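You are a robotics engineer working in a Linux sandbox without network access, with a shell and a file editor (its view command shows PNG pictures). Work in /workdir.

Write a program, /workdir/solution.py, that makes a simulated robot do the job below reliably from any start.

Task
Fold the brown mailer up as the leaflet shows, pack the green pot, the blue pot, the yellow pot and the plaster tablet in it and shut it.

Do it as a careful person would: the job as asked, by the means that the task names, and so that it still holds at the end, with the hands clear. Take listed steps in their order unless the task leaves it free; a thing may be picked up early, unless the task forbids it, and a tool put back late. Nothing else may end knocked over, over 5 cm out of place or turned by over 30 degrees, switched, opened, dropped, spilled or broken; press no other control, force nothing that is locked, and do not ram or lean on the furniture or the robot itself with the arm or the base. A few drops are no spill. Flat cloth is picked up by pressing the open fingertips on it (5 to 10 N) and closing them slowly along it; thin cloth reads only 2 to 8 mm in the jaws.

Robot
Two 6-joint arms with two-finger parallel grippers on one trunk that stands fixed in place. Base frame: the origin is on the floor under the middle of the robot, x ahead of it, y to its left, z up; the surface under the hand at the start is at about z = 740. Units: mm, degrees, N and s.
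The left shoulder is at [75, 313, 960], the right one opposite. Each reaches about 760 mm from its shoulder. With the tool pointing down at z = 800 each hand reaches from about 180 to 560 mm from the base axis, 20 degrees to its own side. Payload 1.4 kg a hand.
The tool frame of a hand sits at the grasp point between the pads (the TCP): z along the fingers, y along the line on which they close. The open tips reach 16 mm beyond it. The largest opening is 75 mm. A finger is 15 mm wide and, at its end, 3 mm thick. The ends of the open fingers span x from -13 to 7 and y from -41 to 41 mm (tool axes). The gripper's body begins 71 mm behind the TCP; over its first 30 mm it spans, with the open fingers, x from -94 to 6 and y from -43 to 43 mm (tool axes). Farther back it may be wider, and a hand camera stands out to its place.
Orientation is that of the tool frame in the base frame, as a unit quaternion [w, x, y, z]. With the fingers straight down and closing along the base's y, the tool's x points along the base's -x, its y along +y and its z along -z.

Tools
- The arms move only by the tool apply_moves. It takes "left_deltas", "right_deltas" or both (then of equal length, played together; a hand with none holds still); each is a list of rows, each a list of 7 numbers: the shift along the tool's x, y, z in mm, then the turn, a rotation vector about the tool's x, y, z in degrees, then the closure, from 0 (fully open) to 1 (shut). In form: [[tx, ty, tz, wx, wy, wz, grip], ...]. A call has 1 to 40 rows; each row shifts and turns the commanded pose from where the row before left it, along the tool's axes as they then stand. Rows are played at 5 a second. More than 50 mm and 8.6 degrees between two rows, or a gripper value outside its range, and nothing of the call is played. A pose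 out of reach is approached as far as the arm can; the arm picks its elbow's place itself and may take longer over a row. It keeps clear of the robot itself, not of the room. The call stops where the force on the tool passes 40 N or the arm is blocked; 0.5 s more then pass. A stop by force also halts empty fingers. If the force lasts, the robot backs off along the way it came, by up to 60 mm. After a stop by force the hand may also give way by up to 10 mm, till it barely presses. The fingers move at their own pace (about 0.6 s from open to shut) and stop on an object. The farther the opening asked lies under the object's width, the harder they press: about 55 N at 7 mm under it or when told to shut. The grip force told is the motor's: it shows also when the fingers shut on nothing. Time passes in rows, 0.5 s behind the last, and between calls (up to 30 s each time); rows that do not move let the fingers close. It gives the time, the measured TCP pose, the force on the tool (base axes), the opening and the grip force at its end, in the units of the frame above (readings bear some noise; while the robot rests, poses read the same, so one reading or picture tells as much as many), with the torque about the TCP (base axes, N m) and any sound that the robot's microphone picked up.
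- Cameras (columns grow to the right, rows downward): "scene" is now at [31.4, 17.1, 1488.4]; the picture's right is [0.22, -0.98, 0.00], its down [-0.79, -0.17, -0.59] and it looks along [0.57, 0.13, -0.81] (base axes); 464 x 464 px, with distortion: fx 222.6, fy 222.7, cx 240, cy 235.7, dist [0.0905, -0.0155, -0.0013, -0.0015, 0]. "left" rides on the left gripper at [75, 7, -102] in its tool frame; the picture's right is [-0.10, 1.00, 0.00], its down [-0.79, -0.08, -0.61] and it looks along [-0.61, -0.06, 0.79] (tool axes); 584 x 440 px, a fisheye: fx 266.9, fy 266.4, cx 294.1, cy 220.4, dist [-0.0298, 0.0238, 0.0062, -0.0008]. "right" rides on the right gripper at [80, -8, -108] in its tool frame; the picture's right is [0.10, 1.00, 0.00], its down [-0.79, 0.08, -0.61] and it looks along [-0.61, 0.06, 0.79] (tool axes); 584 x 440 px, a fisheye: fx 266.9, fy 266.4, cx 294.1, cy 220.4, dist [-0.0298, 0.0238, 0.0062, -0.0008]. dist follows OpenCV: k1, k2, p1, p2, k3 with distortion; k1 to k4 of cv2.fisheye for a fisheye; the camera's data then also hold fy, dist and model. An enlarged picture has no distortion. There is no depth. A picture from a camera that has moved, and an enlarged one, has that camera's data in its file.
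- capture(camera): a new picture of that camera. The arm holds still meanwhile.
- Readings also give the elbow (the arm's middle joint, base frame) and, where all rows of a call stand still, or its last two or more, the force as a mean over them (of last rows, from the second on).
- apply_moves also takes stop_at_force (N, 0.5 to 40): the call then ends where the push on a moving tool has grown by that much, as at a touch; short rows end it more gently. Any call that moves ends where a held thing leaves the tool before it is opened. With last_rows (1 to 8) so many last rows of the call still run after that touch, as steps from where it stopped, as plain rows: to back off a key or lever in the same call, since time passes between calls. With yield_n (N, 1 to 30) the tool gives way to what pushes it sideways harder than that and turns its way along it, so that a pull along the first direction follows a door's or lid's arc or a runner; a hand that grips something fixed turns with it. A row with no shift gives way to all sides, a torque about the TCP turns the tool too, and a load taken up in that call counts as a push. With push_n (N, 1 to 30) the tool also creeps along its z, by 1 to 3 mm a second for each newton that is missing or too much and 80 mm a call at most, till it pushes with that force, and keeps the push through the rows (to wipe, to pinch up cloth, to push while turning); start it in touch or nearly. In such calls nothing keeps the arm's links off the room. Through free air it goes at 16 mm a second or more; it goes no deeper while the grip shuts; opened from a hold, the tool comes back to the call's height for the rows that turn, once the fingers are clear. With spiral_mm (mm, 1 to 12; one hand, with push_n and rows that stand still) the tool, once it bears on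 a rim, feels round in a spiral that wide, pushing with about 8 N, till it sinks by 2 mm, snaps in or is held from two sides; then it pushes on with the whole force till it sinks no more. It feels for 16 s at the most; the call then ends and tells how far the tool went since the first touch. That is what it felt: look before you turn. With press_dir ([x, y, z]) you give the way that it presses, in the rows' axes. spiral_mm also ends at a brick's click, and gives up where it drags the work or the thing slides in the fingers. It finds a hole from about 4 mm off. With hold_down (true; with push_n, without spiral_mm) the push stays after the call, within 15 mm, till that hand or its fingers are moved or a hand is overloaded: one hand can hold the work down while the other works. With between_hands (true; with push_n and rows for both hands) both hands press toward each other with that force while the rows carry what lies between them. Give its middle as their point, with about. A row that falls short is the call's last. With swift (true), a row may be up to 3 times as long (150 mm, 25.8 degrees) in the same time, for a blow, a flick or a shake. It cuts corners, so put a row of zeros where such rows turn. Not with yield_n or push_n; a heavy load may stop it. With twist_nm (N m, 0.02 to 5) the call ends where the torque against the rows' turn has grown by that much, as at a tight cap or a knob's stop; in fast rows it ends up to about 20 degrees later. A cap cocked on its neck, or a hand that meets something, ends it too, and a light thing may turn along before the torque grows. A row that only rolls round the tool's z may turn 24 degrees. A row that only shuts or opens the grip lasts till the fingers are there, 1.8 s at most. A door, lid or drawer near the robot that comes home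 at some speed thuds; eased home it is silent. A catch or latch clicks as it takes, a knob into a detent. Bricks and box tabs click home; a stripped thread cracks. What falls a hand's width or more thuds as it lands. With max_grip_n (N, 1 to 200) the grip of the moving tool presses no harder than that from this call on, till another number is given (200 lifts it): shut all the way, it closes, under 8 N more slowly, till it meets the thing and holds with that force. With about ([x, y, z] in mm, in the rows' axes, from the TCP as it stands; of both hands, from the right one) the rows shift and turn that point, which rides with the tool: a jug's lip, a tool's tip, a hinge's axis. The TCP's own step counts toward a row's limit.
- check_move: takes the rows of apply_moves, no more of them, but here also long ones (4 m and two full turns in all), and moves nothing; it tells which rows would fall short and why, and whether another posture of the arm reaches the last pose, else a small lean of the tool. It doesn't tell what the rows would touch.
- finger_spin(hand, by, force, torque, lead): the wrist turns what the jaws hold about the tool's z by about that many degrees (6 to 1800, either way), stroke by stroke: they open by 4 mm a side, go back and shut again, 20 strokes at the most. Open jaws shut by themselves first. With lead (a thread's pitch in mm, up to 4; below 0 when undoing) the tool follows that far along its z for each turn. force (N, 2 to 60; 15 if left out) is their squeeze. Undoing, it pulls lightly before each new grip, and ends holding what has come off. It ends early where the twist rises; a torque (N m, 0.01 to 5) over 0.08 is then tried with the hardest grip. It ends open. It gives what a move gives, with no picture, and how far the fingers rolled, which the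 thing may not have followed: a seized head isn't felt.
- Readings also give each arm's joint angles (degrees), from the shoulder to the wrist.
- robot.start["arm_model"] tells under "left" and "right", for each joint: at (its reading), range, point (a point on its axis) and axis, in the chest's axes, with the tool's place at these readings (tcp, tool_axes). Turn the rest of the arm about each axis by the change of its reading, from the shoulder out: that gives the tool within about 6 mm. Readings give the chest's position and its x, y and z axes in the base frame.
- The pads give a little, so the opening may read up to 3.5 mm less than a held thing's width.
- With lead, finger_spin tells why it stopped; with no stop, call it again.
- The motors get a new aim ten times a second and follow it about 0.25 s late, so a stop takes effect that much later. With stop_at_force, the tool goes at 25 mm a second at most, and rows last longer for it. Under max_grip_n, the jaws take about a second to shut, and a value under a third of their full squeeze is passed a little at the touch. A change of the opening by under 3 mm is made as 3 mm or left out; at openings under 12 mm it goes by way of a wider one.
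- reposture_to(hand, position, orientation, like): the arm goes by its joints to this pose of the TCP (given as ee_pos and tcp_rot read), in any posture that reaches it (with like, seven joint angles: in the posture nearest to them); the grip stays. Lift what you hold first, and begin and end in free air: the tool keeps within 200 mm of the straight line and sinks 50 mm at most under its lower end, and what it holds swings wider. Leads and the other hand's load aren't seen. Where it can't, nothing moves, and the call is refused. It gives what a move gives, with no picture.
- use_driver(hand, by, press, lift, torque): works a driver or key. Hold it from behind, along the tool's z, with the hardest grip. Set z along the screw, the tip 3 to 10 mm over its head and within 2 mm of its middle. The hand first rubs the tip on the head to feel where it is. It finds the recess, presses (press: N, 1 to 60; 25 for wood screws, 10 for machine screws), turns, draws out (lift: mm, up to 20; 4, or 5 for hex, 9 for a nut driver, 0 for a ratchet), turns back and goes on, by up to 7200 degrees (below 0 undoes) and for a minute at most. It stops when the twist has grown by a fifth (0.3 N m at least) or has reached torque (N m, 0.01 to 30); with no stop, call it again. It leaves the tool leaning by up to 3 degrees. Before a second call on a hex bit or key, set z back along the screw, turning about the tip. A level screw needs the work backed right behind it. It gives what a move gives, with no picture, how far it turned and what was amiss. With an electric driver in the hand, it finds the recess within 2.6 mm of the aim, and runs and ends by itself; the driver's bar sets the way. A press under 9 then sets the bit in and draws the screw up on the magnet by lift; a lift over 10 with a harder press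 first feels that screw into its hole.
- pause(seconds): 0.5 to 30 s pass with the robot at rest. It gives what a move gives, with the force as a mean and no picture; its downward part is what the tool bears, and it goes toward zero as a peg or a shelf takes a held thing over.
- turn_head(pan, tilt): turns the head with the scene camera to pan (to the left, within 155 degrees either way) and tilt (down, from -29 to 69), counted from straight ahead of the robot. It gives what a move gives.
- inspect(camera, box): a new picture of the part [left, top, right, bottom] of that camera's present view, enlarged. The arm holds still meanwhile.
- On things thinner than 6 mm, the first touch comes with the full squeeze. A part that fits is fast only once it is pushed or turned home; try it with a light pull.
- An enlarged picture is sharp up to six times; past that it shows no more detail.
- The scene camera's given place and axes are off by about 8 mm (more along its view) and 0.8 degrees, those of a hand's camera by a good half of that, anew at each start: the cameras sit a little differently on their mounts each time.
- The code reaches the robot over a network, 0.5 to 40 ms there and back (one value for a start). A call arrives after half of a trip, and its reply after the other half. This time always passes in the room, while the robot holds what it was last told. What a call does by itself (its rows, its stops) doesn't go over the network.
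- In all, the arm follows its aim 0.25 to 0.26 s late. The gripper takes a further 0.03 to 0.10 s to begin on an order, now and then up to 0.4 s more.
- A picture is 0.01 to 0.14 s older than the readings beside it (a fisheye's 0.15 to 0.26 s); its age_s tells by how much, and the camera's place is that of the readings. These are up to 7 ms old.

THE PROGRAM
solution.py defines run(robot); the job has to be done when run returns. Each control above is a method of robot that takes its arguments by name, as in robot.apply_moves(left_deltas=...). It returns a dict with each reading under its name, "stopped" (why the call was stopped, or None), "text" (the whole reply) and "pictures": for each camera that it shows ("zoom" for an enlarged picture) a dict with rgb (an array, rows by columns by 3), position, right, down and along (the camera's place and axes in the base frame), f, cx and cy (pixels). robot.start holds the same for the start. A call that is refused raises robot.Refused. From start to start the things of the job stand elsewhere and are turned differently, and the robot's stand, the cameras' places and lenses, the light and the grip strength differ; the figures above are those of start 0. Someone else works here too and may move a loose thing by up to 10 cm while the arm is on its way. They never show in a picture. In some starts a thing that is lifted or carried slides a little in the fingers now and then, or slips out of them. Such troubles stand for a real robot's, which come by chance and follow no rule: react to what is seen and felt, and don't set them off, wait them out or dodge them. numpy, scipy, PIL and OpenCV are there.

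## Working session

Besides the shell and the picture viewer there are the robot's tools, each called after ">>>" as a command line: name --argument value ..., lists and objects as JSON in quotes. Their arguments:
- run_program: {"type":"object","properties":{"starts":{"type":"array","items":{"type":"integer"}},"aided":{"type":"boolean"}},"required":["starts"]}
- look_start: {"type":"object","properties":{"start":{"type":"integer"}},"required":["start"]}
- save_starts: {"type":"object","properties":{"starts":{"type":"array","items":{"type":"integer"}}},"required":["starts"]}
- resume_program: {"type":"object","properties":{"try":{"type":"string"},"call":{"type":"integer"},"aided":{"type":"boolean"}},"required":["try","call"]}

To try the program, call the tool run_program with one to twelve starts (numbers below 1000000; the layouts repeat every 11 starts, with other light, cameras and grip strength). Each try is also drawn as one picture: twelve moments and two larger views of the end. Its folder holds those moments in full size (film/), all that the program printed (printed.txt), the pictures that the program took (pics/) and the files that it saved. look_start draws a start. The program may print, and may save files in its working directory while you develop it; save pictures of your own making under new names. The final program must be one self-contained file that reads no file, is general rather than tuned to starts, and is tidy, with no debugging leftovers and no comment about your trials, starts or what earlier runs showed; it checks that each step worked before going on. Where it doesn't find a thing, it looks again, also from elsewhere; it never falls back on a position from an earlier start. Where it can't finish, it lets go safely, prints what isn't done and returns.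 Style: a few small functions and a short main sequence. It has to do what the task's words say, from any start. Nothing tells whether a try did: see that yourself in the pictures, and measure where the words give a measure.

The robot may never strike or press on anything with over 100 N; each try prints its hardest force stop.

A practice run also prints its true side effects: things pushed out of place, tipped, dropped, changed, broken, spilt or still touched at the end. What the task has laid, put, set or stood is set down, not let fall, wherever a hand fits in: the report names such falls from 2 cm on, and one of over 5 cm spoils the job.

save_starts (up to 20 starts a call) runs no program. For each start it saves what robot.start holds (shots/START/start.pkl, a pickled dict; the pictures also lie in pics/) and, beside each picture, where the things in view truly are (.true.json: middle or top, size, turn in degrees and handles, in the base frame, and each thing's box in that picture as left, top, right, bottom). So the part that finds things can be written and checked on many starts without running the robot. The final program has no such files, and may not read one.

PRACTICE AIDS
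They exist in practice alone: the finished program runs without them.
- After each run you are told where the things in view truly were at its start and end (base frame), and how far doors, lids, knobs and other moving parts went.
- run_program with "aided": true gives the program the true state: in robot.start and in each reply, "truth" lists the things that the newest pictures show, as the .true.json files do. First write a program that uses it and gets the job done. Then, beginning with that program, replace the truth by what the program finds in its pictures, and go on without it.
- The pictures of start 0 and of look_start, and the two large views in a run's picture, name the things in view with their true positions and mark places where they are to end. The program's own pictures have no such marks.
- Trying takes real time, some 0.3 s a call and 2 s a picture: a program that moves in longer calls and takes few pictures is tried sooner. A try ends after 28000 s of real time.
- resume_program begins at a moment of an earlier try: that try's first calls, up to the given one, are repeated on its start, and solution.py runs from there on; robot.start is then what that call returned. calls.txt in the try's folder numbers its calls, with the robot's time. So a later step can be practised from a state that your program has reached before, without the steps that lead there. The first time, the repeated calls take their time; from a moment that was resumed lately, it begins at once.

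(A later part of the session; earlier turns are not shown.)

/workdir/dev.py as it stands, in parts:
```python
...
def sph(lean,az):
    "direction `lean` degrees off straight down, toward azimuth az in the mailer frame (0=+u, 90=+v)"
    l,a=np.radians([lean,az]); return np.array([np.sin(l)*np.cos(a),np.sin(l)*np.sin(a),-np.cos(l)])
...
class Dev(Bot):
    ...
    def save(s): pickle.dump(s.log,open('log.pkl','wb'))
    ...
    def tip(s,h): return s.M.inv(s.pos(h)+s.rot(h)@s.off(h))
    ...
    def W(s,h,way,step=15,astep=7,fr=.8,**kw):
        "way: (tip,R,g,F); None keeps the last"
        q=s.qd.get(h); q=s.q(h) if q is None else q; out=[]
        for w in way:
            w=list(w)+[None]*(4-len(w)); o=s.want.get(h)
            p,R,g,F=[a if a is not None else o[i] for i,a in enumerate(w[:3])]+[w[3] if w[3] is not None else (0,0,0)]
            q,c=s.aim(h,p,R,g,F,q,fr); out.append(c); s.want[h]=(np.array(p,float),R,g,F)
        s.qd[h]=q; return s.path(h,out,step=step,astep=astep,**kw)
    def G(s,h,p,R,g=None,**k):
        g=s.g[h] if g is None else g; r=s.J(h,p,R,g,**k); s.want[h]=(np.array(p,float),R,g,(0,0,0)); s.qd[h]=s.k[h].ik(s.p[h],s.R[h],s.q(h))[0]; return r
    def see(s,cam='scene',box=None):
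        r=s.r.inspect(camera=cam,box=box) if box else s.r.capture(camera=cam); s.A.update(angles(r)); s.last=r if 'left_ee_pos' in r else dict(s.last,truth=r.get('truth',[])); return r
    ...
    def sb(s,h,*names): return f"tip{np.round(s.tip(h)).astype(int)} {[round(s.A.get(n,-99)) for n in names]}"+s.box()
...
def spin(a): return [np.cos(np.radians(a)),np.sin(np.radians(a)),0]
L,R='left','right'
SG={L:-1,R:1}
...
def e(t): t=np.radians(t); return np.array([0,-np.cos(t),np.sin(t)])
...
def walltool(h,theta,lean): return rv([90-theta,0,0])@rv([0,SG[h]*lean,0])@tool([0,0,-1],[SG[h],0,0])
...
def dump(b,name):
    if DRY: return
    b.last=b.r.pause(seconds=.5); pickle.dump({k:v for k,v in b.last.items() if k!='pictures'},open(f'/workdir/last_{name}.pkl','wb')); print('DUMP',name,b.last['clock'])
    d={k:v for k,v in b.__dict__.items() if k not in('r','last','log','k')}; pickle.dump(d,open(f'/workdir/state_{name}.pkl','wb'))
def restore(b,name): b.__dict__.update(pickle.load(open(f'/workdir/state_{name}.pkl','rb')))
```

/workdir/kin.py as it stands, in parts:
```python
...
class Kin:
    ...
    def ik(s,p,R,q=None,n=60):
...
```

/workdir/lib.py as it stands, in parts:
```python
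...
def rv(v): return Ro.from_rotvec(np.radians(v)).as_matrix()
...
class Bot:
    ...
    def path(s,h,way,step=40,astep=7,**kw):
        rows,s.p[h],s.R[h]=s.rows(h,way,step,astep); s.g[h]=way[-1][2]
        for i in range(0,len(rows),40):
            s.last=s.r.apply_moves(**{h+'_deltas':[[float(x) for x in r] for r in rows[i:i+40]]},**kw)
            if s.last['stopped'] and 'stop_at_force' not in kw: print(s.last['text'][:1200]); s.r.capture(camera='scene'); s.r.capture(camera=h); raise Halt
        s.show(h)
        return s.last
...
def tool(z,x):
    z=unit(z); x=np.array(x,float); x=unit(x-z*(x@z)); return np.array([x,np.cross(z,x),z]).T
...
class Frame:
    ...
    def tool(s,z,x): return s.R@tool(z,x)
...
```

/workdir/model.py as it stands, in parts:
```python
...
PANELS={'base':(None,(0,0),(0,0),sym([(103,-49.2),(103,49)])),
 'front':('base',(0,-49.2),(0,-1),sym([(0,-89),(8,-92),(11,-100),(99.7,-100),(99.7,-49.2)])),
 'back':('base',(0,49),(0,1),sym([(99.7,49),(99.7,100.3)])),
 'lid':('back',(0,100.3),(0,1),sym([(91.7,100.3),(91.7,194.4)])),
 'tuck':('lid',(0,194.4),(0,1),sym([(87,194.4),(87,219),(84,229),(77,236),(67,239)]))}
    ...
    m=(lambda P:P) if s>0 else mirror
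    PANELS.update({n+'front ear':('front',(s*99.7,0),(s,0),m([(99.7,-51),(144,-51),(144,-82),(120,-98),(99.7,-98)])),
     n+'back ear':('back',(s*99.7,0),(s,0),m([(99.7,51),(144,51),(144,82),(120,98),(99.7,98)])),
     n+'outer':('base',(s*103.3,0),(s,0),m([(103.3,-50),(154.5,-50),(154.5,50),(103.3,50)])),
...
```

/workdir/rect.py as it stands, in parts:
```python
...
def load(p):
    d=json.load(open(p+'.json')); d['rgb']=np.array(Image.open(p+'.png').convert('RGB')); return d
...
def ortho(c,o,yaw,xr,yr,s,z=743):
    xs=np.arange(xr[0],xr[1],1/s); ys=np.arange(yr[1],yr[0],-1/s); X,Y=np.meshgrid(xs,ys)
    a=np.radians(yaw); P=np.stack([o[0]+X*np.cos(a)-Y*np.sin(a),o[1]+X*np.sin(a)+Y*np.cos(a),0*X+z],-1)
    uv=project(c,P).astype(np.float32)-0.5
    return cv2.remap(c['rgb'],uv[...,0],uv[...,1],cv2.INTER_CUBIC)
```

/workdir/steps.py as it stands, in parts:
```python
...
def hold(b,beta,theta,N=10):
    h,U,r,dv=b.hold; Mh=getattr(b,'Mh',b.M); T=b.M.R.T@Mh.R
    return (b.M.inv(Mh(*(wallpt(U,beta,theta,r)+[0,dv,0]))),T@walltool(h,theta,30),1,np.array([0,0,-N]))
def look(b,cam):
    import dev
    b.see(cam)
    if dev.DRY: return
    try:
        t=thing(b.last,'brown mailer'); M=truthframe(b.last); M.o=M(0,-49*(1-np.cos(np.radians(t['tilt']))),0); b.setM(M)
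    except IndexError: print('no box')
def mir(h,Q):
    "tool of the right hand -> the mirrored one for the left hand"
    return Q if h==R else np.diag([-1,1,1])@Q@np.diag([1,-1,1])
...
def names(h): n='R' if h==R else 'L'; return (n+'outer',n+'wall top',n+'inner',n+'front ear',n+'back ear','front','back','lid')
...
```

```bash
cd /workdir; cat rect.py; cat mont.py; cat dry.py; cat solution.py; ls runs/041_start0/pics | tail -30; ls start0/pics pics
```

```text
import json,numpy as np,cv2
from PIL import Image
def load(p):
    d=json.load(open(p+'.json')); d['rgb']=np.array(Image.open(p+'.png').convert('RGB')); return d
def project(c,P):
    P=np.asarray(P,float); v=P-np.array(c['position']); x=v@np.array(c['right']); y=v@np.array(c['down']); z=v@np.array(c['along'])
    m=c.get('model'); 
    if m=='fisheye':
        r=np.hypot(x,y)+1e-9; th=np.arctan2(r,z); k=c['dist']; t=th*(1+k[0]*th**2+k[1]*th**4+k[2]*th**6+k[3]*th**8); a=x/r*t; b=y/r*t
    else:
        a=x/z;b=y/z
        if m=='radial':
            k1,k2,p1,p2,k3=c['dist']; r2=a*a+b*b; s=1+k1*r2+k2*r2**2+k3*r2**3
            a,b=a*s+2*p1*a*b+p2*(r2+2*a*a), b*s+p1*(r2+2*b*b)+2*p2*a*b
    return np.stack([c['cx']+c['f']*a,c['cy']+c.get('fy',c['f'])*b],-1)
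def ortho(c,o,yaw,xr,yr,s,z=743):
    xs=np.arange(xr[0],xr[1],1/s); ys=np.arange(yr[1],yr[0],-1/s); X,Y=np.meshgrid(xs,ys)
    a=np.radians(yaw); P=np.stack([o[0]+X*np.cos(a)-Y*np.sin(a),o[1]+X*np.sin(a)+Y*np.cos(a),0*X+z],-1)
    uv=project(c,P).astype(np.float32)-0.5
    return cv2.remap(c['rgb'],uv[...,0],uv[...,1],cv2.INTER_CUBIC)
import sys
from PIL import Image, ImageDraw
def mont(files,out,cols=3,scale=1.0):
    ims=[Image.open(f).convert('RGB') for f in files]
    ims=[i.resize((int(i.width*scale),int(i.height*scale)),Image.LANCZOS) for i in ims]
    w=max(i.width for i in ims);h=max(i.height for i in ims)
    rows=(len(ims)+cols-1)//cols
    W=Image.new('RGB',(w*cols,h*rows))
    for k,i in enumerate(ims):
        ImageDraw.Draw(i).text((3,3),files[k].split('/')[-1],fill=(255,255,0))
        W.paste(i,((k%cols)*w,(k//cols)*h))
    W.save(out)
if __name__=='__main__':
    mont(sys.argv[4:],sys.argv[1],int(sys.argv[2]),float(sys.argv[3]))
"""Kinematic dry run of solution.py: joint margins, table clearance and hand-hand clearance."""
import sys,json,pickle,runpy,numpy as np
from scipy.spatial.distance import cdist
from scipy.spatial.transform import Rotation as Ro
from kin import Kin
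def finger_pts(w):
    P=[]
    for z,x0,t in [(16,-4,2),(8,-9,4),(0,-15,6),(-10,-24,9),(-20,-36,13),(-30,-50,18),(-40,-70,23),(-48,-92,25),(-58,-94,25),(-70,-94,25)]:
        for x in np.linspace(x0,6,int((6-x0)/12)+2):
            for s in(-1,1):
                for y in(w/2,w/2+t): P.append([x,s*y,z])
    return np.array(P)
def box(x,y,z,st=14):
    g=[np.linspace(a,b,int((b-a)/st)+2) for a,b in(x,y,z)]; P=np.stack(np.meshgrid(*g),-1).reshape(-1,3)
    return P[np.any([(P[:,i]==g[i][0])|(P[:,i]==g[i][-1]) for i in range(3)],0)]
BODY=np.vstack([box((-94,6),(-43,43),(-90,-62)),box((-82,-8),(-36,36),(-150,-90)),box((58,104),(-24,24),(-135,-95)),box((0,60),(-8,8),(-140,-125))])
def hand(p,R,w): return np.vstack([finger_pts(w),BODY])@R.T+p
def envelope(p,R,w,pts):
    F=finger_pts(w); H=hand(p,R,w); A=[np.linspace(pts[i],pts[i+1],n) for i,n in((1,8),(2,14),(3,6),(4,4))]
    return np.vstack([H]+A),np.r_[np.full(len(F),7.),np.where(BODY[:,0]>7,7.,14.),np.full(28,54.),np.full(4,25.)]
PART=['fin']*len(finger_pts(0))+['cam' if x>7 else 'body' for x in BODY[:,0]]+['upper']*8+['fore']*14+['w1']*6+['w2']*4
class Refused(Exception): pass
class Fake:
    Refused=Refused; phys=True
    def __init__(s,n,start=None):
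        st=pickle.load(open(f'/workdir/shots/{n}/start.pkl','rb')); s.k={h:Kin(st,h) for h in('left','right')}
        s.pics=dict(st['pictures'],zoom=st['pictures']['scene']); s.start=start or st; s.start.setdefault('truth',json.load(open(f'/workdir/shots/{n}/pics/000_scene.true.json'))['things']+[dict(name='brown mailer '+x,now=0) for x in ('front wall','back wall','lid')])
        s.q={h:np.array(s.start[h+'_joint angles'])[[0,1,3,4,5,6]] for h in s.k}
        s.p={h:s.k[h].fk(s.q[h])[0] for h in s.k}; s.R={h:s.k[h].fk(s.q[h])[1] for h in s.k}; s.w={h:75. for h in s.k}; s.n=0; s.t=0
    def reply(s,**k):
        r=dict(s.start); r['clock']=round(s.t,1)
        for h in s.k:
            q=Ro.from_matrix(s.R[h]).as_quat(); r[h+'_ee_pos']=s.p[h].tolist(); r[h+'_tcp_rot']=[q[3],*q[:3]]; r[h+'_joint angles']=np.insert(s.q[h],2,0).round(1).tolist(); r[h+'_grip_width']=s.w[h]
        r['pictures']=s.pics; return r
    def cloud(s,h):
        P,r=envelope(s.p[h],s.R[h],s.w[h],s.k[h].fk(s.q[h])[2]); return P,r
    def apply_moves(s,left_deltas=None,right_deltas=None,**k):
        s.n+=1; D={h:d for h,d in(('left',left_deltas),('right',right_deltas)) if d}; n=len(list(D.values())[0]); assert n<=40; s.t+=.2*n+.5
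        bad={}
        for i in range(n):
            for h,d in D.items():
                r=np.array(d[i]); assert np.linalg.norm(r[:3])<=50 and np.linalg.norm(r[3:6])<=8.6,r
                s.p[h]=s.p[h]+s.R[h]@r[:3]; s.R[h]=s.R[h]@Ro.from_rotvec(np.radians(r[3:6])).as_matrix(); s.w[h]=75*(1-r[6])
                s.q[h],e,m=s.k[h].ik(s.p[h],s.R[h],s.q[h])
                if e>1 or m<3: bad[h+' joints']=(s.q[h].round().tolist(),round(e))
                P=s.cloud(h)[0]; tipz=(s.p[h][2]+(s.R[h]@np.array([[0,0],[s.w[h]/2,-s.w[h]/2],[16,16]]))[2]).min()
                H=hand(s.p[h],s.R[h],s.w[h]); body=H[((H-s.p[h])@s.R[h][:,2])<-25][:,2].min()+max(0,740-tipz)
                if body<748 and s.phys: bad[h+' body z']=round(body-740)
            (A,a),(B,b)=s.cloud('left'),s.cloud('right'); D2=cdist(A,B)-a[:,None]-b; soft=np.isin(PART,['fin','cam'])*(0 if s.phys else 99); D2=D2+soft[:,None]+soft; d=D2.min(); ia,ib=divmod(D2.argmin(),len(B))
            if d<0: bad['gap']=min(bad.get('gap',(99,)),(round(d),PART[ia],PART[ib],i))
            for h in D:
                P,r=s.cloud(h); e=(np.linalg.norm(np.maximum(0,np.maximum([-60,-380,880]-P,P-[130,380,925])),axis=1)-np.minimum(r,45))[np.array(PART)!='upper'].min()
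                if e<0: bad[h+' plate']=round(e)
        if bad: print('!! call',s.n,bad)
        return s.reply()
    def __getattr__(s,name):
        def f(**k): s.n+=1; return s.reply()
        return f
if __name__=='__main__':
    import io,contextlib,dev
    dev.DRY=True
    for phys in(False,True):
        f=Fake(int(sys.argv[1])) if sys.argv[1].isdigit() else Fake(0,pickle.load(open(f'/workdir/last_{sys.argv[1]}.pkl','rb')))
        f.phys=phys; out=io.StringIO()
        if phys: dev.KP[:]=1e9
        try:
            with contextlib.redirect_stdout(out): runpy.run_path(sys.argv[2] if len(sys.argv)>2 else 'solution.py')['run'](f)
        finally:
            print('\n'.join(l for l in out.getvalue().split('\n') if l.startswith('!!'))); print('phys' if phys else 'cmd','calls',f.n,'time',round(f.t))
import sys,os; sys.path.insert(0,'/workdir')
from steps import *
import dev
def run(robot):
    b=Dev(robot); restore(b,'flat'); b.setM(Frame(406,27,-92)); b.side[R]=0
    Q=tool(sph(0,-90),spin(-90)); cam=np.array([100,-35,230.])
    b.G(R,cam+Q@(np.array([1,0,16])-[80,-8,-108]),Q,0); robot.pause(seconds=1)
    c=robot.capture(camera=R)['pictures'][R]
    print(b.M.inv(np.array(c['position'])))
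    for P in((120,-70),(120,80),(115,150),(70,215),(185,0),(0,-80),(100,0)):
        h=60; u=np.clip(project(c,b.M(*P,3)),[61,46],[523,394])
        robot.inspect(camera=R,box=[float(np.clip(x,0,m)) for x,m in zip((u[0]-h,u[1]-h*.75,u[0]+h,u[1]+h*.75),(584,440,584,440))])
065_right.json
065_right.png
066_zoom.json
066_zoom.png
067_zoom.json
067_zoom.png
068_zoom.json
068_zoom.png
069_zoom.json
069_zoom.png
070_zoom.json
070_zoom.png
072_zoom.json
072_zoom.png
073_zoom.json
073_zoom.png
pics:

start0/pics:
000_left.json
000_left.png
000_right.json
000_right.png
000_scene.json
000_scene.png
```

View /workdir/runs/041_start0/pics/065_right.png

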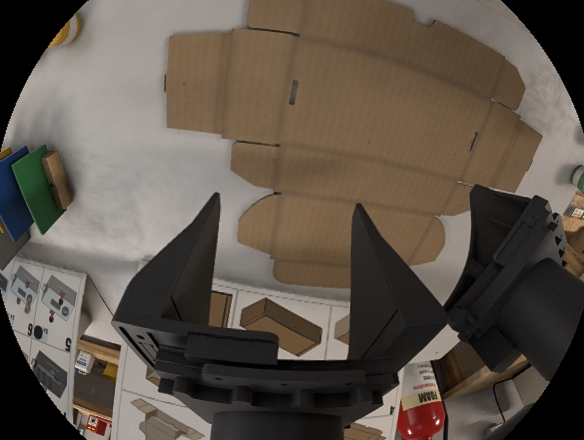

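```bash
cd /workdir; cat > t4.py <<'E'
from rect import *
from model import PANELS
import cv2
d='runs/041_start0/pics/'
xr=(60,220);yr=(-110,245);s=3
c=load(d+'065_right'); base=ortho(c,(406,27),-92,xr,yr,s)
for n in('066','067','068','069','070','073'):
    z=load(d+n+'_zoom'); im=ortho(z,(406,27),-92,xr,yr,s); m=cv2.erode((im.sum(2)>0).astype(np.uint8),np.ones((5,5)))>0; base[m]=im[m]
Image.fromarray(base).save('m.png')
z=load(d+'067_zoom'); im=ortho(z,(406,27),-92,(85,175),(35,125),10)
Image.fromarray(im).save('m2.png')
E
python3 t4.py
```

```text
(no output)
```

View /workdir/m.png

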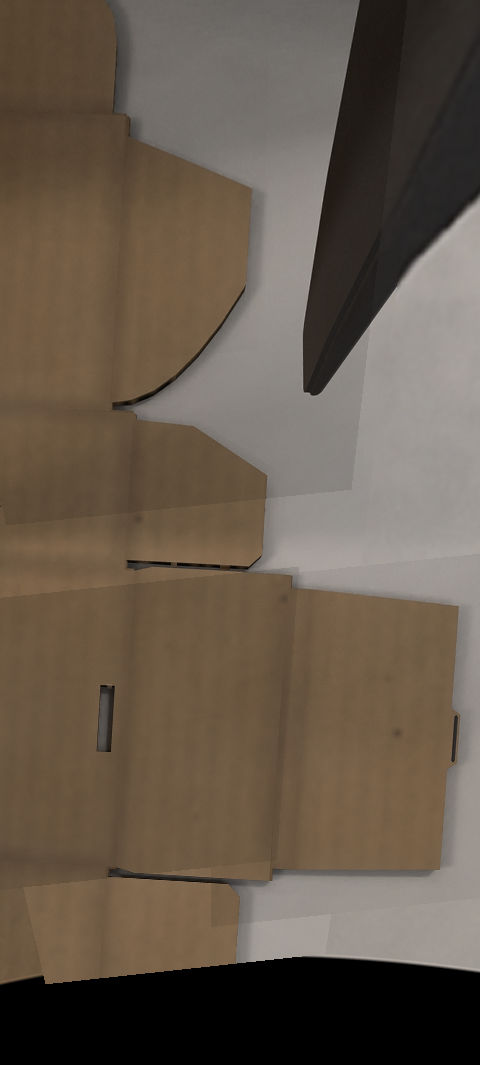

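View /workdir/m2.png

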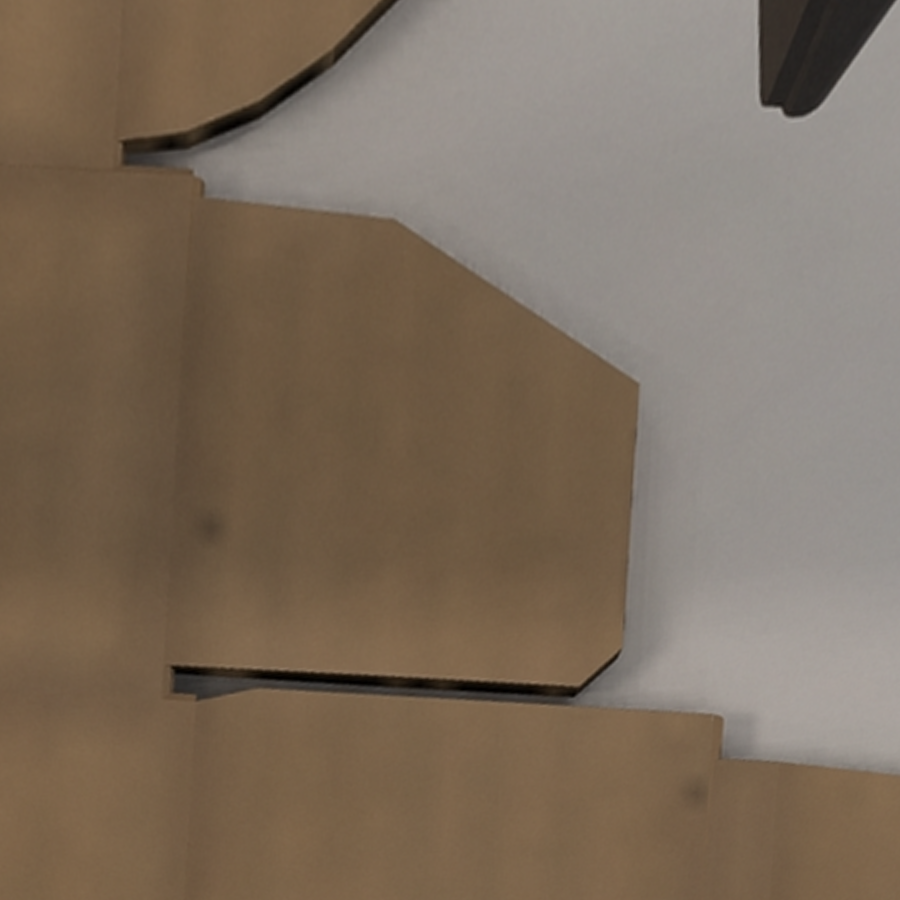

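```bash
cd /workdir; python3 - <<'E'
import re
s=open('model.py').read()
s=s.replace("m([(99.7,-51),(144,-51),(144,-82),(120,-98),(99.7,-98)])","m([(99.7,-51),(140,-51),(144.5,-55),(144.5,-82),(120,-97),(99.7,-98)])").replace("m([(99.7,51),(144,51),(144,82),(120,98),(99.7,98)])","m([(99.7,51),(140,51),(144.5,55),(144.5,82),(120,97),(99.7,98)])")
open('model.py','w').write(s)
E
tail -32 runs/030_start0/printed.txt | cut -c1-220; cat runs/032_start0/printed.txt | cut -c1-220 | head -30
cat > solution.py <<'E'
import sys,os; sys.path.insert(0,'/workdir')
from steps import *
import dev
def run(robot):
    b=Dev(robot); restore(b,'rolled'); look(b,'scene')
    S=lambda m='':print(m,b.sb(L,*names(R)),b.last['left_grip_width'],b.last['right_grip_width'],b.last['right_finger_force'])
    p,Q=b.want[R][:2]; b.W(R,[(p,Q,1,(0,0,-5))]*2,max_grip_n=8); S('light')
    p,Q=b.tip(L),b.want[L][1]; b.W(L,[(p,Q,1),(p,Q,.7),(p+[-30,0,60],Q,.7),(p+[-130,0,90],Q,.5)],step=20); look(b,'scene'); S('released')
    ear=lambda a,u=-108,r=22:np.array([u,49,1.5])+r*e(180-a); a=b.A['back']; Q=walltool(L,100,45)
    b.G(L,ear(a,-190,80),Q,.45); look(b,L); b.W(L,[(ear(a,-140,45),),(ear(a),)],step=12); b.see(L); S('at ear')
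    b.W(L,[(ear(a),None,g) for g in(.7,.85,1,1)]); look(b,'scene'); S('pinched'); dump(b,'pinchB')
    for t in(85,92,98,104):
        b.W(L,[(ear(min(t,90)),walltool(L,180-t,45),1,(0,0,-12))],step=8); b.see(); S(t)
    b.see(R)
E
python3 dry.py rolled
```

```text
top tip[463 156  57] [3, 141, 13] box[470  90  36] yaw-31.0 tilt155
back tip[382  35 131] [6, 73, 1] box[429  36  73] yaw-32.0 tilt68
down tip[363  31  16] [82, 73, 1] box[416  -4   3] yaw-90.0 tilt1
[416.  -4. 740.]
hold ('left', np.float64(-34.64756102685603), np.float64(14.338336211502451), np.float64(-2.663300827627502))
DUMP walls 142.2
Rfront ear tip[ 74 -41  23] [172, 86, 73] box[8 6 1] yaw-90.0 tilt0
Rfront ear tip[ 74 -41  23] [172, 86, 73] box[8 6 1] yaw-91.0 tilt0
Rfront ear rest tip[170 -21  65] [99, 86, 73] box[8 6 1] yaw-91.0 tilt0
Rback ear tip[74 44 34] [153, 86, 70] box[8 6 1] yaw-91.0 tilt0
Rback ear tip[73 44 35] [154, 86, 70] box[8 7 1] yaw-91.0 tilt0
Rback ear rest tip[171  25  73] [88, 86, 70] box[8 7 1] yaw-91.0 tilt0
DUMP earsR 168.9
pitched tip[242 -22  50] [1, -99, 0, 99, 88, 50, 70] box[ 8 21 32] yaw-90.0 tilt37 0.0
under tip[196 -22  27] [5, -99, 2, 99, 88, 50, 70] box[ 7 20 32] yaw-90.0 tilt36 0.0
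laid tip[193 -25  27] [14, -99, 7, 99, 88, 69, 70] box[-4 12  1] yaw-87.0 tilt0 0.0
opened tip[155 -21  70] [47, -99, 7, 99, 87, 69, 70] box[-4 12  1] yaw-88.0 tilt0 57.6
up tip[ 95 -20  79] [91, -99, 5, 99, 91, 69, 70] box[-4 12  1] yaw-88.0 tilt0 57.7
front up tip[ 95 -20  79] [91, -99, 7, 105, 92, 87, 70] box[-1 16  1] yaw-88.0 tilt0 57.6
(78, 75, 45, 58) tip[ 86 -21  74] [91, -99, 12, 107, 93, 87, 70] box[-1 16  1] yaw-88.0 tilt0 57.6
(65, 69, 45, 58) tip[ 69 -23  70] [91, -99, 10, 107, 97, 87, 70] box[-1 16  1] yaw-88.0 tilt0 57.7
(62, 53, 31, 52) tip[ 61 -22  59] [91, -99, 22, 104, 101, 87, 70] box[-1 16  1] yaw-88.0 tilt0 51.7
(67, 35, 18, 41) tip[ 62 -21  45] [91, -99, 46, 99, 102, 87, 70] box[-1 16  1] yaw-88.0 tilt0 40.8
(80, 23, 9, 26) tip[ 74 -20  33] [90, -99, 86, 99, 93, 87, 70] box[-1 16  1] yaw-88.0 tilt0 26.3
(95, 18, 0, 11) tip[ 87 -19  28] [89, -99, 111, 90, 89, 87, 69] box[-1 16  1] yaw-88.0 tilt0 13.4
(98, 18, 0, 0) tip[ 94 -19  28] [90, -99, 122, 90, 90, 86, 69] box[-1 16  1] yaw-88.0 tilt0 8.2
DUMP rolled 194.0
released tip[-161  -45   97] [90, 57, 122, 90, 90, 86, 68, 1] box[2 2 2] yaw-89.0 tilt0 37.2
at ear tip[-116   71   24] [90, 57, 122, 90, 90, 86, 68, 1] box[2 2 2] yaw-89.0 tilt0 41.2
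pinched tip[-116   67   24] [90, 57, 122, 90, 90, 86, 68, 1] box[2 2 2] yaw-89.0 tilt0 7.0
85 tip[-120   61   22] [90, 57, 122, 90, 90, 86, 68, 1] box[ 1 -1  2] yaw-87.0 tilt0 7.7
90 tip[-122   58   22] [90, 57, 122, 90, 90, 86, 68, 1] box[ 0 -4  2] yaw-86.0 tilt0 9.0
95 tip[-123   56   22] [90, 57, 122, 90, 90, 86, 68, 1] box[ 0 -5  2] yaw-85.0 tilt0 10.2
left tip[-186   58   69] [90, 57, 122, 90, 90, 86, 68, 1] box[ 1 -4  2] yaw-86.0 tilt1 30.1
DUMP backup 217.6
Lfront ear tip[-68 -31  21] [-1, 86, 68] box[ 2 -3  2] yaw-87.0 tilt1
Lfront ear rest tip[-166  -10   62] [-1, 86, 68] box[ 2 -3  2] yaw-87.0 tilt1
Lback ear tip[-70  52  31] [158, 85, 65] box[5 0 2] yaw-90.0 tilt0
Lback ear rest tip[-165   38   73] [90, 85, 65] box[ 4 -1  2] yaw-89.0 tilt0
DUMP earsL 244.3
tilted tip[-245   -8   57] [1, 0, 0, -1, 90, 85, 65, 1] box[ 5 -3 19] yaw-88.0 tilt10 0.0
under tip[-184  -10   25] [1, 0, 0, -1, 90, 85, 65, 1] box[ 5 -3 19] yaw-88.0 tilt10 0.0
laid tip[-185  -10   23] [3, 18, 13, -1, 90, 85, 65, 1] box[ 3 -2  5] yaw-88.0 tilt2 0.0
opened tip[-151  -11   63] [3, 79, 11, -1, 90, 85, 65, 1] box[ 3 -3  4] yaw-88.0 tilt1 57.6
up tip[-93  -6  76] [3, 112, 8, -1, 90, 85, 65, 1] box[ 3 -3  2] yaw-88.0 tilt0 57.8
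(78, 75, 45, 58) tip[-79  -6  73] [3, 134, 7, -1, 90, 85, 65, 1] box[ 4 -3  2] yaw-88.0 tilt0 57.7
(65, 69, 45, 58) tip[-63  -6  70] [3, 149, 7, -1, 90, 85, 65, 1] box[ 4 -3  2] yaw-88.0 tilt0 57.7
(62, 53, 31, 52) tip[-56  -5  56] [0, 150, 7, -1, 90, 85, 65, 1] box[ 4 -3  2] yaw-88.0 tilt0 51.7
(67, 35, 18, 41) tip[-59  -4  40] [0, 153, 7, -1, 90, 85, 65, 1] box[ 4 -3  2] yaw-88.0 tilt0 40.6
(80, 23, 9, 26) tip[-70  -4  29] [0, 156, 7, -1, 92, 85, 65, 1] box[ 4 -3  2] yaw-88.0 tilt0 25.6
(95, 18, 0, 11) tip[-84  -3  22] [0, 157, 6, -1, 94, 85, 65, 1] box[ 4 -3  2] yaw-88.0 tilt0 10.6
(98, 18, 0, 0) tip[-91  -2  21] [0, 158, 7, -1, 96, 85, 65, 1] box[ 4 -3  2] yaw-88.0 tilt0 0.0
t_joint angles: [30.7, 34.1, 0.0, 106.6, 26.8, 97.1, 31.0]
right_elbow: [204.0, -214.0, 1179.1]
left joints allow a turn about the tool's z of: [160.0, -80.0]
chest position: [-0.3, 0.0, 959.8]
chest axes: [[1.0, 0.0, 0.0001], [0.0, 1.0, -0.0001], [-0.0001, 0.0001, 1.0]]

cmd calls 19 time 15

phys calls 19 time 14
```

>>> resume_program --try "030_start0" --call 119 --aided true

```text
start 0: the program ran to its end; ended at 217 s after 20 calls; force stops 0; side effects: post box left dust is still touched; post box left back ear is still touched; post box right side is still touched; post box right inner is still touched; picture: runs/042_start0/film.png
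truly, at the start (base frame, mm): brown mailer middle [416.0, 61.0, 741.0], turned -94.0 degrees; green pot middle [593.0, 257.0, 754.0], turned 108.0 degrees; brown mailer inside top [420.0, 60.0, 743.0], turned -94.0 degrees; blue pot middle [528.0, 335.0, 754.0], turned 101.0 degrees; yellow pot middle [586.0, -125.0, 754.0], turned 15.0 degrees; plaster tablet middle [559.0, -211.0, 750.0], turned -95.0 degrees; tall blue weir middle [500.0, -400.0, 784.0], turned -90.0 degrees; middle yellow weir middle [500.0, -440.0, 779.0], turned -90.0 degrees; trap lid middle [388.0, -595.0, 753.0], turned -90.0 degrees; low green weir middle [500.0, -360.0, 774.0], turned -90.0 degrees; trap tank middle [570.0, -609.0, 792.0], turned -90.0 degrees; brown mailer left inner wall middle [428.0, 246.0, 741.0], turned to 0.0 degrees (shut 90.0, open 0.0); brown mailer right inner wall middle [404.0, -125.0, 741.0], turned to 0.0 degrees (shut 90.0, open 0.0); brown mailer left wall top middle [426.0, 218.0, 741.0], turned to 0.0 degrees (shut 90.0, open 0.0); plate middle [680.0, 690.0, 831.0], turned 90.0 degrees; brown mailer left front ear middle [351.0, 186.0, 741.0], turned to -0.0 degrees (shut 90.0, open 0.0)
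truly, at the end (base frame, mm): brown mailer middle [436.0, -6.0, 743.0], turned -90.0 degrees; green pot middle [400.0, 377.0, 754.0], turned 125.0 degrees; brown mailer inside top [440.0, -6.0, 744.0], turned -90.0 degrees; blue pot middle [330.0, 376.0, 754.0], turned 113.0 degrees; yellow pot middle [329.0, -299.0, 754.0], turned -4.0 degrees; plaster tablet middle [331.0, -367.0, 750.0], turned -116.0 degrees; brown mailer right front ear middle [403.0, -106.0, 770.0], turned to 89.7 degrees (shut 90.0, open 0.0); brown mailer left back ear middle [492.0, 116.0, 767.0], turned to 2.7 degrees (shut 90.0, open 0.0); brown mailer right inner wall middle [436.0, -99.0, 774.0], turned to 120.7 degrees (shut 90.0, open 0.0); brown mailer right wall top middle [435.0, -106.0, 796.0], turned to 47.1 degrees (shut 90.0, open 0.0); brown mailer right outer wall middle [436.0, -109.0, 768.0], turned to 90.3 degrees (shut 90.0, open 0.0); brown mailer left lid wing middle [492.0, 105.0, 838.0], turned to 10.2 degrees (shut 90.0, open 0.0); brown mailer left outer wall middle [436.0, 123.0, 743.0], turned to 0.8 degrees (shut 90.0, open 0.0); brown mailer left wall top middle [435.0, 152.0, 743.0], turned to -0.0 degrees (shut 90.0, open 0.0); brown mailer left inner wall middle [435.0, 180.0, 744.0], turned to -0.0 degrees (shut 90.0, open 0.0); brown mailer front wall middle [381.0, -6.0, 766.0], turned to 78.1 degrees (shut 90.0, open 0.0)
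truly, parts that move: brown mailer left inner wall turns from 90 (shut) to 0 (open) degrees: 0 at the start, 0 to 0 on the way, -0 at the end; brown mailer right inner wall turns from 90 (shut) to 0 (open) degrees: 0 at the start, 0 to 122.2 on the way, 120.7 at the end; brown mailer left wall top turns from 90 (shut) to 0 (open) degrees: 0 at the start, 0 to 0 on the way, -0 at the end; brown mailer left front ear turns from 90 (shut) to 0 (open) degrees: -0 at the start, -0 to -0 on the way, -0 at the end; brown mailer right front ear turns from 90 (shut) to 0 (open) degrees: 89.8 at the start, 89.6 to 89.8 on the way, 89.7 at the end; brown mailer right wall top turns from 90 (shut) to 0 (open) degrees: 57 at the start, 47 to 57 on the way, 47.1 at the end; brown mailer right outer wall turns from 90 (shut) to 0 (open) degrees: 90.5 at the start, 90.1 to 90.5 on the way, 90.3 at the end; brown mailer front wall turns from 90 (shut) to 0 (open) degrees: 86.5 at the start, 78.1 to 86.6 on the way, 78.1 at the end
light tip[-35 -53  13] [90, 50, 120, 90, 90, 87, 68, 1] box[0 0 1] yaw-88.0 tilt0 2.2 12.2 12.4
released tip[-161  -50   97] [90, 47, 120, 90, 90, 79, 68, 1] box[0 0 2] yaw-89.0 tilt0 37.3 14.4 10.8
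at ear tip[-105   76   27] [90, 47, 120, 90, 90, 79, 68, 1] box[1 0 1] yaw-89.0 tilt0 41.2 14.3 10.3
pinched tip[-107   62   31] [90, 47, 121, 90, 90, 78, 68, 1] box[0 0 2] yaw-90.0 tilt0 6.0 14.3 10.4
DUMP pinchB 212.0
85 tip[-108   59   33] [90, 47, 121, 90, 90, 78, 68, 1] box[ 0 -1  3] yaw-90.0 tilt2 5.8 14.3 10.1
92 tip[-108   60   33] [90, 47, 121, 90, 90, 78, 68, 1] box[ 0 -1  3] yaw-90.0 tilt2 7.9 14.4 10.4
98 tip[-108   60   33] [90, 47, 121, 90, 90, 78, 68, 1] box[ 0 -1  3] yaw-90.0 tilt2 9.4 14.4 10.3
104 tip[-108   61   33] [90, 47, 121, 90, 90, 78, 68, 1] box[ 0 -1  3] yaw-90.0 tilt1 11.0 14.4 10.7
```

```bash
cd /workdir
cat kin.py; cat clear.py; cat > t4.py <<'E'
from dev import *
from kin import Kin
st=pickle.load(open('/workdir/shots/0/start.pkl','rb')); k=Kin(st,R)
q0=np.array(st['right_joint angles'])[[0,1,3,4,5,6]]
for x0,y0 in((400,0),(480,0),(420,-60),(420,60)):
  M=Frame(x0,y0,-90)
  for yaw in(0,-15,-30,15):
    for lam,vl in((25,0),(32,0),(32,10)):
      Q=M.R@rv([vl,0,0])@rv([0,0,yaw])@tool(sph(lam,180),spin(180)); p=M(85,0,38)-Q@[0,0,16]
      best=None
      for j in(-100,100):
        q=q0.copy(); q[5]=j; q,e,m=k.ik(p,Q,q)
        if e<1 and(best is None or m>best[1]): best=(q,m)
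      print(x0,y0,yaw,lam,vl,best and (best[0].round(),round(best[1])))
E
python3 t4.py
```

```text
import numpy as np,pickle
from scipy.spatial.transform import Rotation as Ro
J=[0,1,3,4,5,6]
def rot(a,t):
    K=np.array([[0,-a[2],a[1]],[a[2],0,-a[0]],[-a[1],a[0],0]]); return np.eye(3)+np.sin(t)*K+(1-np.cos(t))*K@K
class Kin:
    def __init__(s,start,h):
        m=start['arm_model'][h]; c=np.array(start['chest position'])
        s.q0=np.array(m['at'])[J]; s.pt=np.array(m['point'])[J]+c; s.ax=np.array(m['axis'])[J]; s.ax/=np.linalg.norm(s.ax,axis=1)[:,None]
        s.lim=np.array(m['range'])[J]; s.tcp=np.array(m['tcp'])+c; s.R0=Ro.from_matrix(np.array(m['tool_axes']).T).as_matrix()
    def fk(s,q):
        R=np.eye(3);t=np.zeros(3);pts=[];axs=[]
        for i in range(6):
            pts.append(R@s.pt[i]+t); axs.append(R@s.ax[i])
            Q=rot(s.ax[i],np.radians(q[i]-s.q0[i])); t=t+R@(s.pt[i]-Q@s.pt[i]); R=R@Q
        return R@s.tcp+t,R@s.R0,np.array(pts),np.array(axs)
    def jac(s,q):
        p,R,pts,axs=s.fk(q); return np.vstack([np.cross(axs,p-pts).T,axs.T])
    def ik(s,p,R,q=None,n=60):
        q=np.array([20,35,80,50,90,0.]) if q is None else np.array(q,float)
        for i in range(n):
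            a,A,pts,axs=s.fk(q); e=np.r_[p-a,200*Ro.from_matrix(R@A.T).as_rotvec()]
            if np.linalg.norm(e)<0.05: break
            Jm=np.vstack([np.cross(axs,a-pts).T,200*axs.T])
            d=np.degrees(np.linalg.solve(Jm.T@Jm+25*np.eye(6),Jm.T@e)); q=q+d*min(1,20/np.abs(d).max())
            q[:5]=np.clip(q[:5],s.lim[:5,0],s.lim[:5,1])
        q[5]=(q[5]+180)%360-180
        return q,np.linalg.norm(e),np.minimum(q-s.lim[:,0],s.lim[:,1]-q).min()
"""Static clearance tools in the mailer frame."""
import pickle,numpy as np
from scipy.spatial import cKDTree
from lib import *
from dev import sph
from scipy.spatial.distance import cdist
from dry import envelope,hand,finger_pts,BODY
from kin import Kin
ST=pickle.load(open('/workdir/shots/0/start.pkl','rb')); K={h:Kin(ST,h) for h in('left','right')}
def conf(h,M,tip,R,w=0,side=0):
    "returns dict with hand cloud, arm cloud (base frame), joints, error, margin"
    R=M.R@R; p=M(*tip)-R@np.array([1,side*w/2,16]); k=K[h]
    q0=np.array([np.degrees(np.arctan2(p[1]-k.pt[0][1],p[0]-k.pt[0][0])),35,80,50,90,0.])
    q,e,m=k.ik(p,R,q0); pts=k.fk(q)[2]
    A=np.vstack([np.linspace(pts[i],pts[i+1],8) for i in(1,2,3,4)])
    return dict(E=envelope(p,R,w,pts),H=hand(p,R,w),A=A,q=q,e=e,m=m if e<1 else -e)
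def gap(a,b,r=40):
    t=cKDTree(a['H']); u=cKDTree(b['H'])
    return dict(hh=t.query(b['H'])[0].min(),ha=t.query(b['A'])[0].min()-r,ah=u.query(a['A'])[0].min()-r,aa=cKDTree(a['A']).query(b['A'])[0].min()-2*r)
def rnd(d): return {k:round(v) for k,v in d.items()}
def egap(a,b):
    (A,r),(B,s)=a['E'],b['E']; return (cdist(A,B)-r[:,None]-s).min()
from dev import spin
import model
def dense(w):
    P=[]
    zs=np.array([16,8,0,-10,-20,-30,-40,-48,-58,-70]); x0=[-4,-9,-15,-24,-36,-50,-70,-92,-94,-94]; t0=[2,4,6,9,13,18,23,25,25,25]
    for z in np.r_[16:-20:-4,-20:-71:-8]:
        a,t=np.interp(-z,-zs,x0),np.interp(-z,-zs,t0)
        for x in np.linspace(a,6,int((6-a)/5)+2):
            for s in(-1,1):
                for y in(w/2,w/2+t): P.append([x,s*y,z])
    return np.vstack([P,BODY])
_D={}
def handm(tip,Q,w=0,side=0):
    if w not in _D: _D[w]=dense(w)
    return (_D[w]-[1,side*w/2,16])@Q.T+tip
def boxgap(H,A,skip=()):
    t=cKDTree(H); return min((t.query(C)[0].min()-1.5,n) for n,C in model.clouds(A).items() if n not in skip)
400 0 0 25 0 (array([ 16.,  34., 115.,  23.,  66., 108.]), 10)
400 0 0 32 0 (array([ 13.,  36., 117.,  19.,  59., 106.]), 12)
400 0 0 32 10 (array([ 14.,  32., 127.,   3.,  62., 106.]), 12)
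400 0 -15 25 0 (array([ 18.,  29., 125.,  11.,  69., 126.]), -8)
400 0 -15 32 0 (array([ 16.,  30., 129.,   3.,  63., 125.]), -7)
400 0 -15 32 10 (array([ 17.,  29., 138., -14.,  66., 125.]), -7)
400 0 -30 25 0 (array([ 22.,  25., 133.,   2.,  75., 145.]), -27)
400 0 -30 32 0 (array([ 20.,  26., 139., -10.,  70., 144.]), -26)
400 0 -30 32 10 (array([ 21.,  28., 146., -29.,  74., 144.]), -26)
400 0 15 25 0 (array([ 15.,  40., 103.,  36.,  65.,  90.]), 28)
400 0 15 32 0 (array([ 13.,  43., 103.,  35.,  58.,  87.]), 31)
400 0 15 32 10 (array([ 14.,  37., 114.,  20.,  60.,  88.]), 30)
480 0 0 25 0 (array([ 13.,  47.,  90.,  36.,  66., 104.]), 14)
480 0 0 32 0 (array([ 11.,  49.,  92.,  32.,  59., 103.]), 15)
480 0 0 32 10 (array([ 12.,  43., 104.,  16.,  61., 103.]), 15)
480 0 -15 25 0 (array([ 15.,  41., 103.,  23.,  68., 122.]), -4)
480 0 -15 32 0 (array([ 13.,  41., 107.,  16.,  62., 122.]), -4)
480 0 -15 32 10 (array([ 13.,  39., 117.,  -1.,  64., 121.]), -3)
480 0 -30 25 0 (array([ 17.,  36., 112.,  12.,  73., 140.]), -22)
480 0 -30 32 0 (array([ 16.,  36., 118.,   1.,  68., 140.]), -22)
480 0 -30 32 10 (array([ 17.,  36., 127., -16.,  71., 140.]), -22)
480 0 15 25 0 (array([13., 55., 75., 51., 65., 88.]), 30)
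480 0 15 32 0 (array([11., 58., 74., 51., 58., 85.]), 33)
480 0 15 32 10 (array([11., 50., 88., 34., 60., 85.]), 33)
420 -60 0 25 0 (array([  6.,  36., 111.,  30.,  65.,  97.]), 21)
420 -60 0 32 0 (array([  3.,  39., 112.,  28.,  58.,  94.]), 24)
420 -60 0 32 10 (array([  4.,  34., 122.,  12.,  59.,  94.]), 24)
420 -60 -15 25 0 (array([  7.,  30., 122.,  17.,  67., 114.]), 4)
420 -60 -15 32 0 (array([  4.,  32., 125.,  11.,  60., 113.]), 5)
420 -60 -15 32 10 (array([  5.,  30., 134.,  -6.,  61., 113.]), 5)
420 -60 -30 25 0 (array([ 10.,  26., 131.,   6.,  71., 133.]), -15)
420 -60 -30 32 0 (array([  8.,  27., 136.,  -4.,  65., 132.]), -14)
420 -60 -30 32 10 (array([  8.,  28., 144., -23.,  67., 132.]), -14)
420 -60 15 25 0 (array([ 6., 43., 99., 42., 65., 80.]), 38)
420 -60 15 32 0 (array([ 4., 46., 97., 44., 59., 77.]), 41)
420 -60 15 32 10 (array([  4.,  40., 109.,  29.,  59.,  77.]), 41)
420 60 0 25 0 (array([ 24.,  40., 105.,  25.,  67., 116.]), 2)
420 60 0 32 0 (array([ 21.,  41., 108.,  18.,  60., 115.]), 3)
420 60 0 32 10 (array([ 23.,  37., 118.,   3.,  64., 115.]), 3)
420 60 -15 25 0 (array([ 26.,  35., 115.,  13.,  71., 134.]), -16)
420 60 -15 32 0 (array([ 24.,  35., 120.,   3.,  66., 134.]), -16)
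420 60 -15 32 10 (array([ 26.,  34., 128., -12.,  70., 133.]), -15)
420 60 -30 25 0 (array([ 30.,  31., 122.,   5.,  78., 152.]), -34)
420 60 -30 32 0 (array([ 28.,  32., 128.,  -8.,  74., 153.]), -35)
420 60 -30 32 10 (array([ 30.,  32., 136., -25.,  79., 151.]), -33)
420 60 15 25 0 (array([23., 46., 92., 38., 65., 98.]), 20)
420 60 15 32 0 (array([20., 48., 93., 36., 58., 96.]), 22)
420 60 15 32 10 (array([ 21.,  42., 104.,  21.,  62.,  97.]), 21)
```

```bash
cd /workdir; cat >> steps.py <<'E'
def rails(b,h,N=12,lam=38,u=76):
    s=SG[h]; b.side[h]=0; Q=mir(h,rv([4,0,0])@rv([0,0,4])@tool(sph(lam,180),spin(180))); S=lambda m='':print(m,b.sb(h,*names(h)),b.last[h+'_grip_width'])
    pt=lambda z,w,F=0:((s*u,0,z),Q,1-w/75,(0,0,-F))
    b.G(h,*pt(110,48)[:3]); look(b,h); b.W(h,[pt(70,48),pt(58,48)],step=15); b.see(h); S('above')
    b.W(h,[pt(50,48),pt(47,48,3)],step=5); b.see(h); S('touch')
    for z,w,F in((44,40,5),(41,32,7),(38,24,9),(36,16,N)):
        b.W(h,[pt(z,w,F)],step=5); b.see(h); S(w)
E
cat > solution.py <<'E'
import sys,os; sys.path.insert(0,'/workdir')
from steps import *
import dev
def run(robot):
    b=Dev(robot); restore(b,'earsR'); look(b,'scene')
    p,Q=b.want[L][:2]; b.W(L,[hold(b,0,78)]); b.see()
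    rails(b,R); b.see()
E
python3 dry.py earsR
```

```text
cmd calls 18 time 16

phys calls 18 time 14
```

>>> resume_program --try "030_start0" --call 93 --aided true

```text
start 0: the program ran to its end; ended at 186 s after 18 calls; force stops 0; side effects: post box front is still touched; post box right front ear is still touched; picture: runs/043_start0/film.png
truly, at the start (base frame, mm): brown mailer middle [416.0, 61.0, 741.0], turned -94.0 degrees; green pot middle [593.0, 257.0, 754.0], turned 108.0 degrees; brown mailer inside top [420.0, 60.0, 743.0], turned -94.0 degrees; blue pot middle [528.0, 335.0, 754.0], turned 101.0 degrees; yellow pot middle [586.0, -125.0, 754.0], turned 15.0 degrees; plaster tablet middle [559.0, -211.0, 750.0], turned -95.0 degrees; tall blue weir middle [500.0, -400.0, 784.0], turned -90.0 degrees; middle yellow weir middle [500.0, -440.0, 779.0], turned -90.0 degrees; trap lid middle [388.0, -595.0, 753.0], turned -90.0 degrees; low green weir middle [500.0, -360.0, 774.0], turned -90.0 degrees; trap tank middle [570.0, -609.0, 792.0], turned -90.0 degrees; brown mailer left inner wall middle [428.0, 246.0, 741.0], turned to 0.0 degrees (shut 90.0, open 0.0); brown mailer right inner wall middle [404.0, -125.0, 741.0], turned to 0.0 degrees (shut 90.0, open 0.0); brown mailer left wall top middle [426.0, 218.0, 741.0], turned to 0.0 degrees (shut 90.0, open 0.0); plate middle [680.0, 690.0, 831.0], turned 90.0 degrees; brown mailer left front ear middle [351.0, 186.0, 741.0], turned to -0.0 degrees (shut 90.0, open 0.0)
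truly, at the end (base frame, mm): brown mailer middle [423.0, -13.0, 741.0], turned -91.0 degrees; green pot middle [400.0, 377.0, 754.0], turned 125.0 degrees; brown mailer inside top [427.0, -13.0, 743.0], turned -91.0 degrees; yellow pot middle [329.0, -299.0, 754.0], turned -4.0 degrees; plaster tablet middle [331.0, -367.0, 750.0], turned -116.0 degrees; brown mailer right front ear middle [388.0, -106.0, 769.0], turned to 106.3 degrees (shut 90.0, open 0.0); brown mailer front wall middle [369.0, -12.0, 766.0], turned to 78.7 degrees (shut 90.0, open 0.0); brown mailer right back ear middle [460.0, -114.0, 771.0], turned to 87.5 degrees (shut 90.0, open 0.0); brown mailer right outer wall middle [422.0, -142.0, 742.0], turned to 0.9 degrees (shut 90.0, open 0.0); brown mailer left front ear middle [371.0, 109.0, 765.0], turned to -0.0 degrees (shut 90.0, open 0.0); brown mailer right wall top middle [421.0, -171.0, 742.0], turned to 0.2 degrees (shut 90.0, open 0.0); brown mailer right lid wing middle [505.0, -124.0, 835.0], turned to 0.4 degrees (shut 90.0, open 0.0); brown mailer left outer wall middle [425.0, 116.0, 742.0], turned to 0.8 degrees (shut 90.0, open 0.0); brown mailer right inner wall middle [421.0, -199.0, 743.0], turned to 0.1 degrees (shut 90.0, open 0.0); brown mailer back wall middle [481.0, -13.0, 766.0], turned to 69.6 degrees (shut 90.0, open 0.0); brown mailer left wall top middle [425.0, 145.0, 742.0], turned to -0.0 degrees (shut 90.0, open 0.0)
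truly, parts that move: brown mailer left inner wall turns from 90 (shut) to 0 (open) degrees: 0 at the start, 0 to 0 on the way, 0 at the end; brown mailer right inner wall turns from 90 (shut) to 0 (open) degrees: 0 at the start, 0 to 0.1 on the way, 0.1 at the end; brown mailer left wall top turns from 90 (shut) to 0 (open) degrees: 0 at the start, 0 to 0 on the way, -0 at the end; brown mailer left front ear turns from 90 (shut) to 0 (open) degrees: -0 at the start, -0 to -0 on the way, -0 at the end; brown mailer front wall turns from 90 (shut) to 0 (open) degrees: 86.3 at the start, 78.3 to 86.3 on the way, 78.7 at the end; brown mailer right wall top turns from 90 (shut) to 0 (open) degrees: 0.2 at the start, 0.2 to 0.2 on the way, 0.2 at the end; brown mailer right back ear turns from 90 (shut) to 0 (open) degrees: 87.5 at the start, 87.5 to 87.5 on the way, 87.5 at the end; brown mailer right lid wing turns from 90 (shut) to 0 (open) degrees: 0.4 at the start, 0.4 to 0.4 on the way, 0.4 at the end
above tip[77 -2 58] [1, 0, 0, 99, 88, 78, 70, 1] box[0 0 1] yaw-91.0 tilt0 47.6
touch tip[77 -3 50] [1, 0, 0, 101, 88, 78, 70, 1] box[0 0 1] yaw-91.0 tilt0 47.5
40 tip[77 -3 47] [1, 0, 0, 102, 88, 78, 70, 1] box[0 0 1] yaw-91.0 tilt0 39.4
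32 tip[77 -4 45] [1, 0, 0, 104, 88, 78, 70, 1] box[0 0 1] yaw-91.0 tilt0 32.3
24 tip[76 -6 43] [1, 0, 0, 105, 88, 79, 70, 1] box[0 0 1] yaw-91.0 tilt0 24.2
16 tip[76 -9 41] [1, 0, 0, 106, 88, 79, 70, 1] box[0 0 1] yaw-91.0 tilt0 16.3
```

```bash
cd /workdir; ls runs/043_start0/pics | grep png; python3 mont.py m.png 2 1 $(ls runs/043_start0/pics/*right.png | sed -n '2p;3p;5p;7p')
```

```text
125_scene.png
127_scene.png
129_right.png
132_right.png
134_right.png
136_right.png
138_right.png
140_right.png
142_right.png
143_scene.png
```

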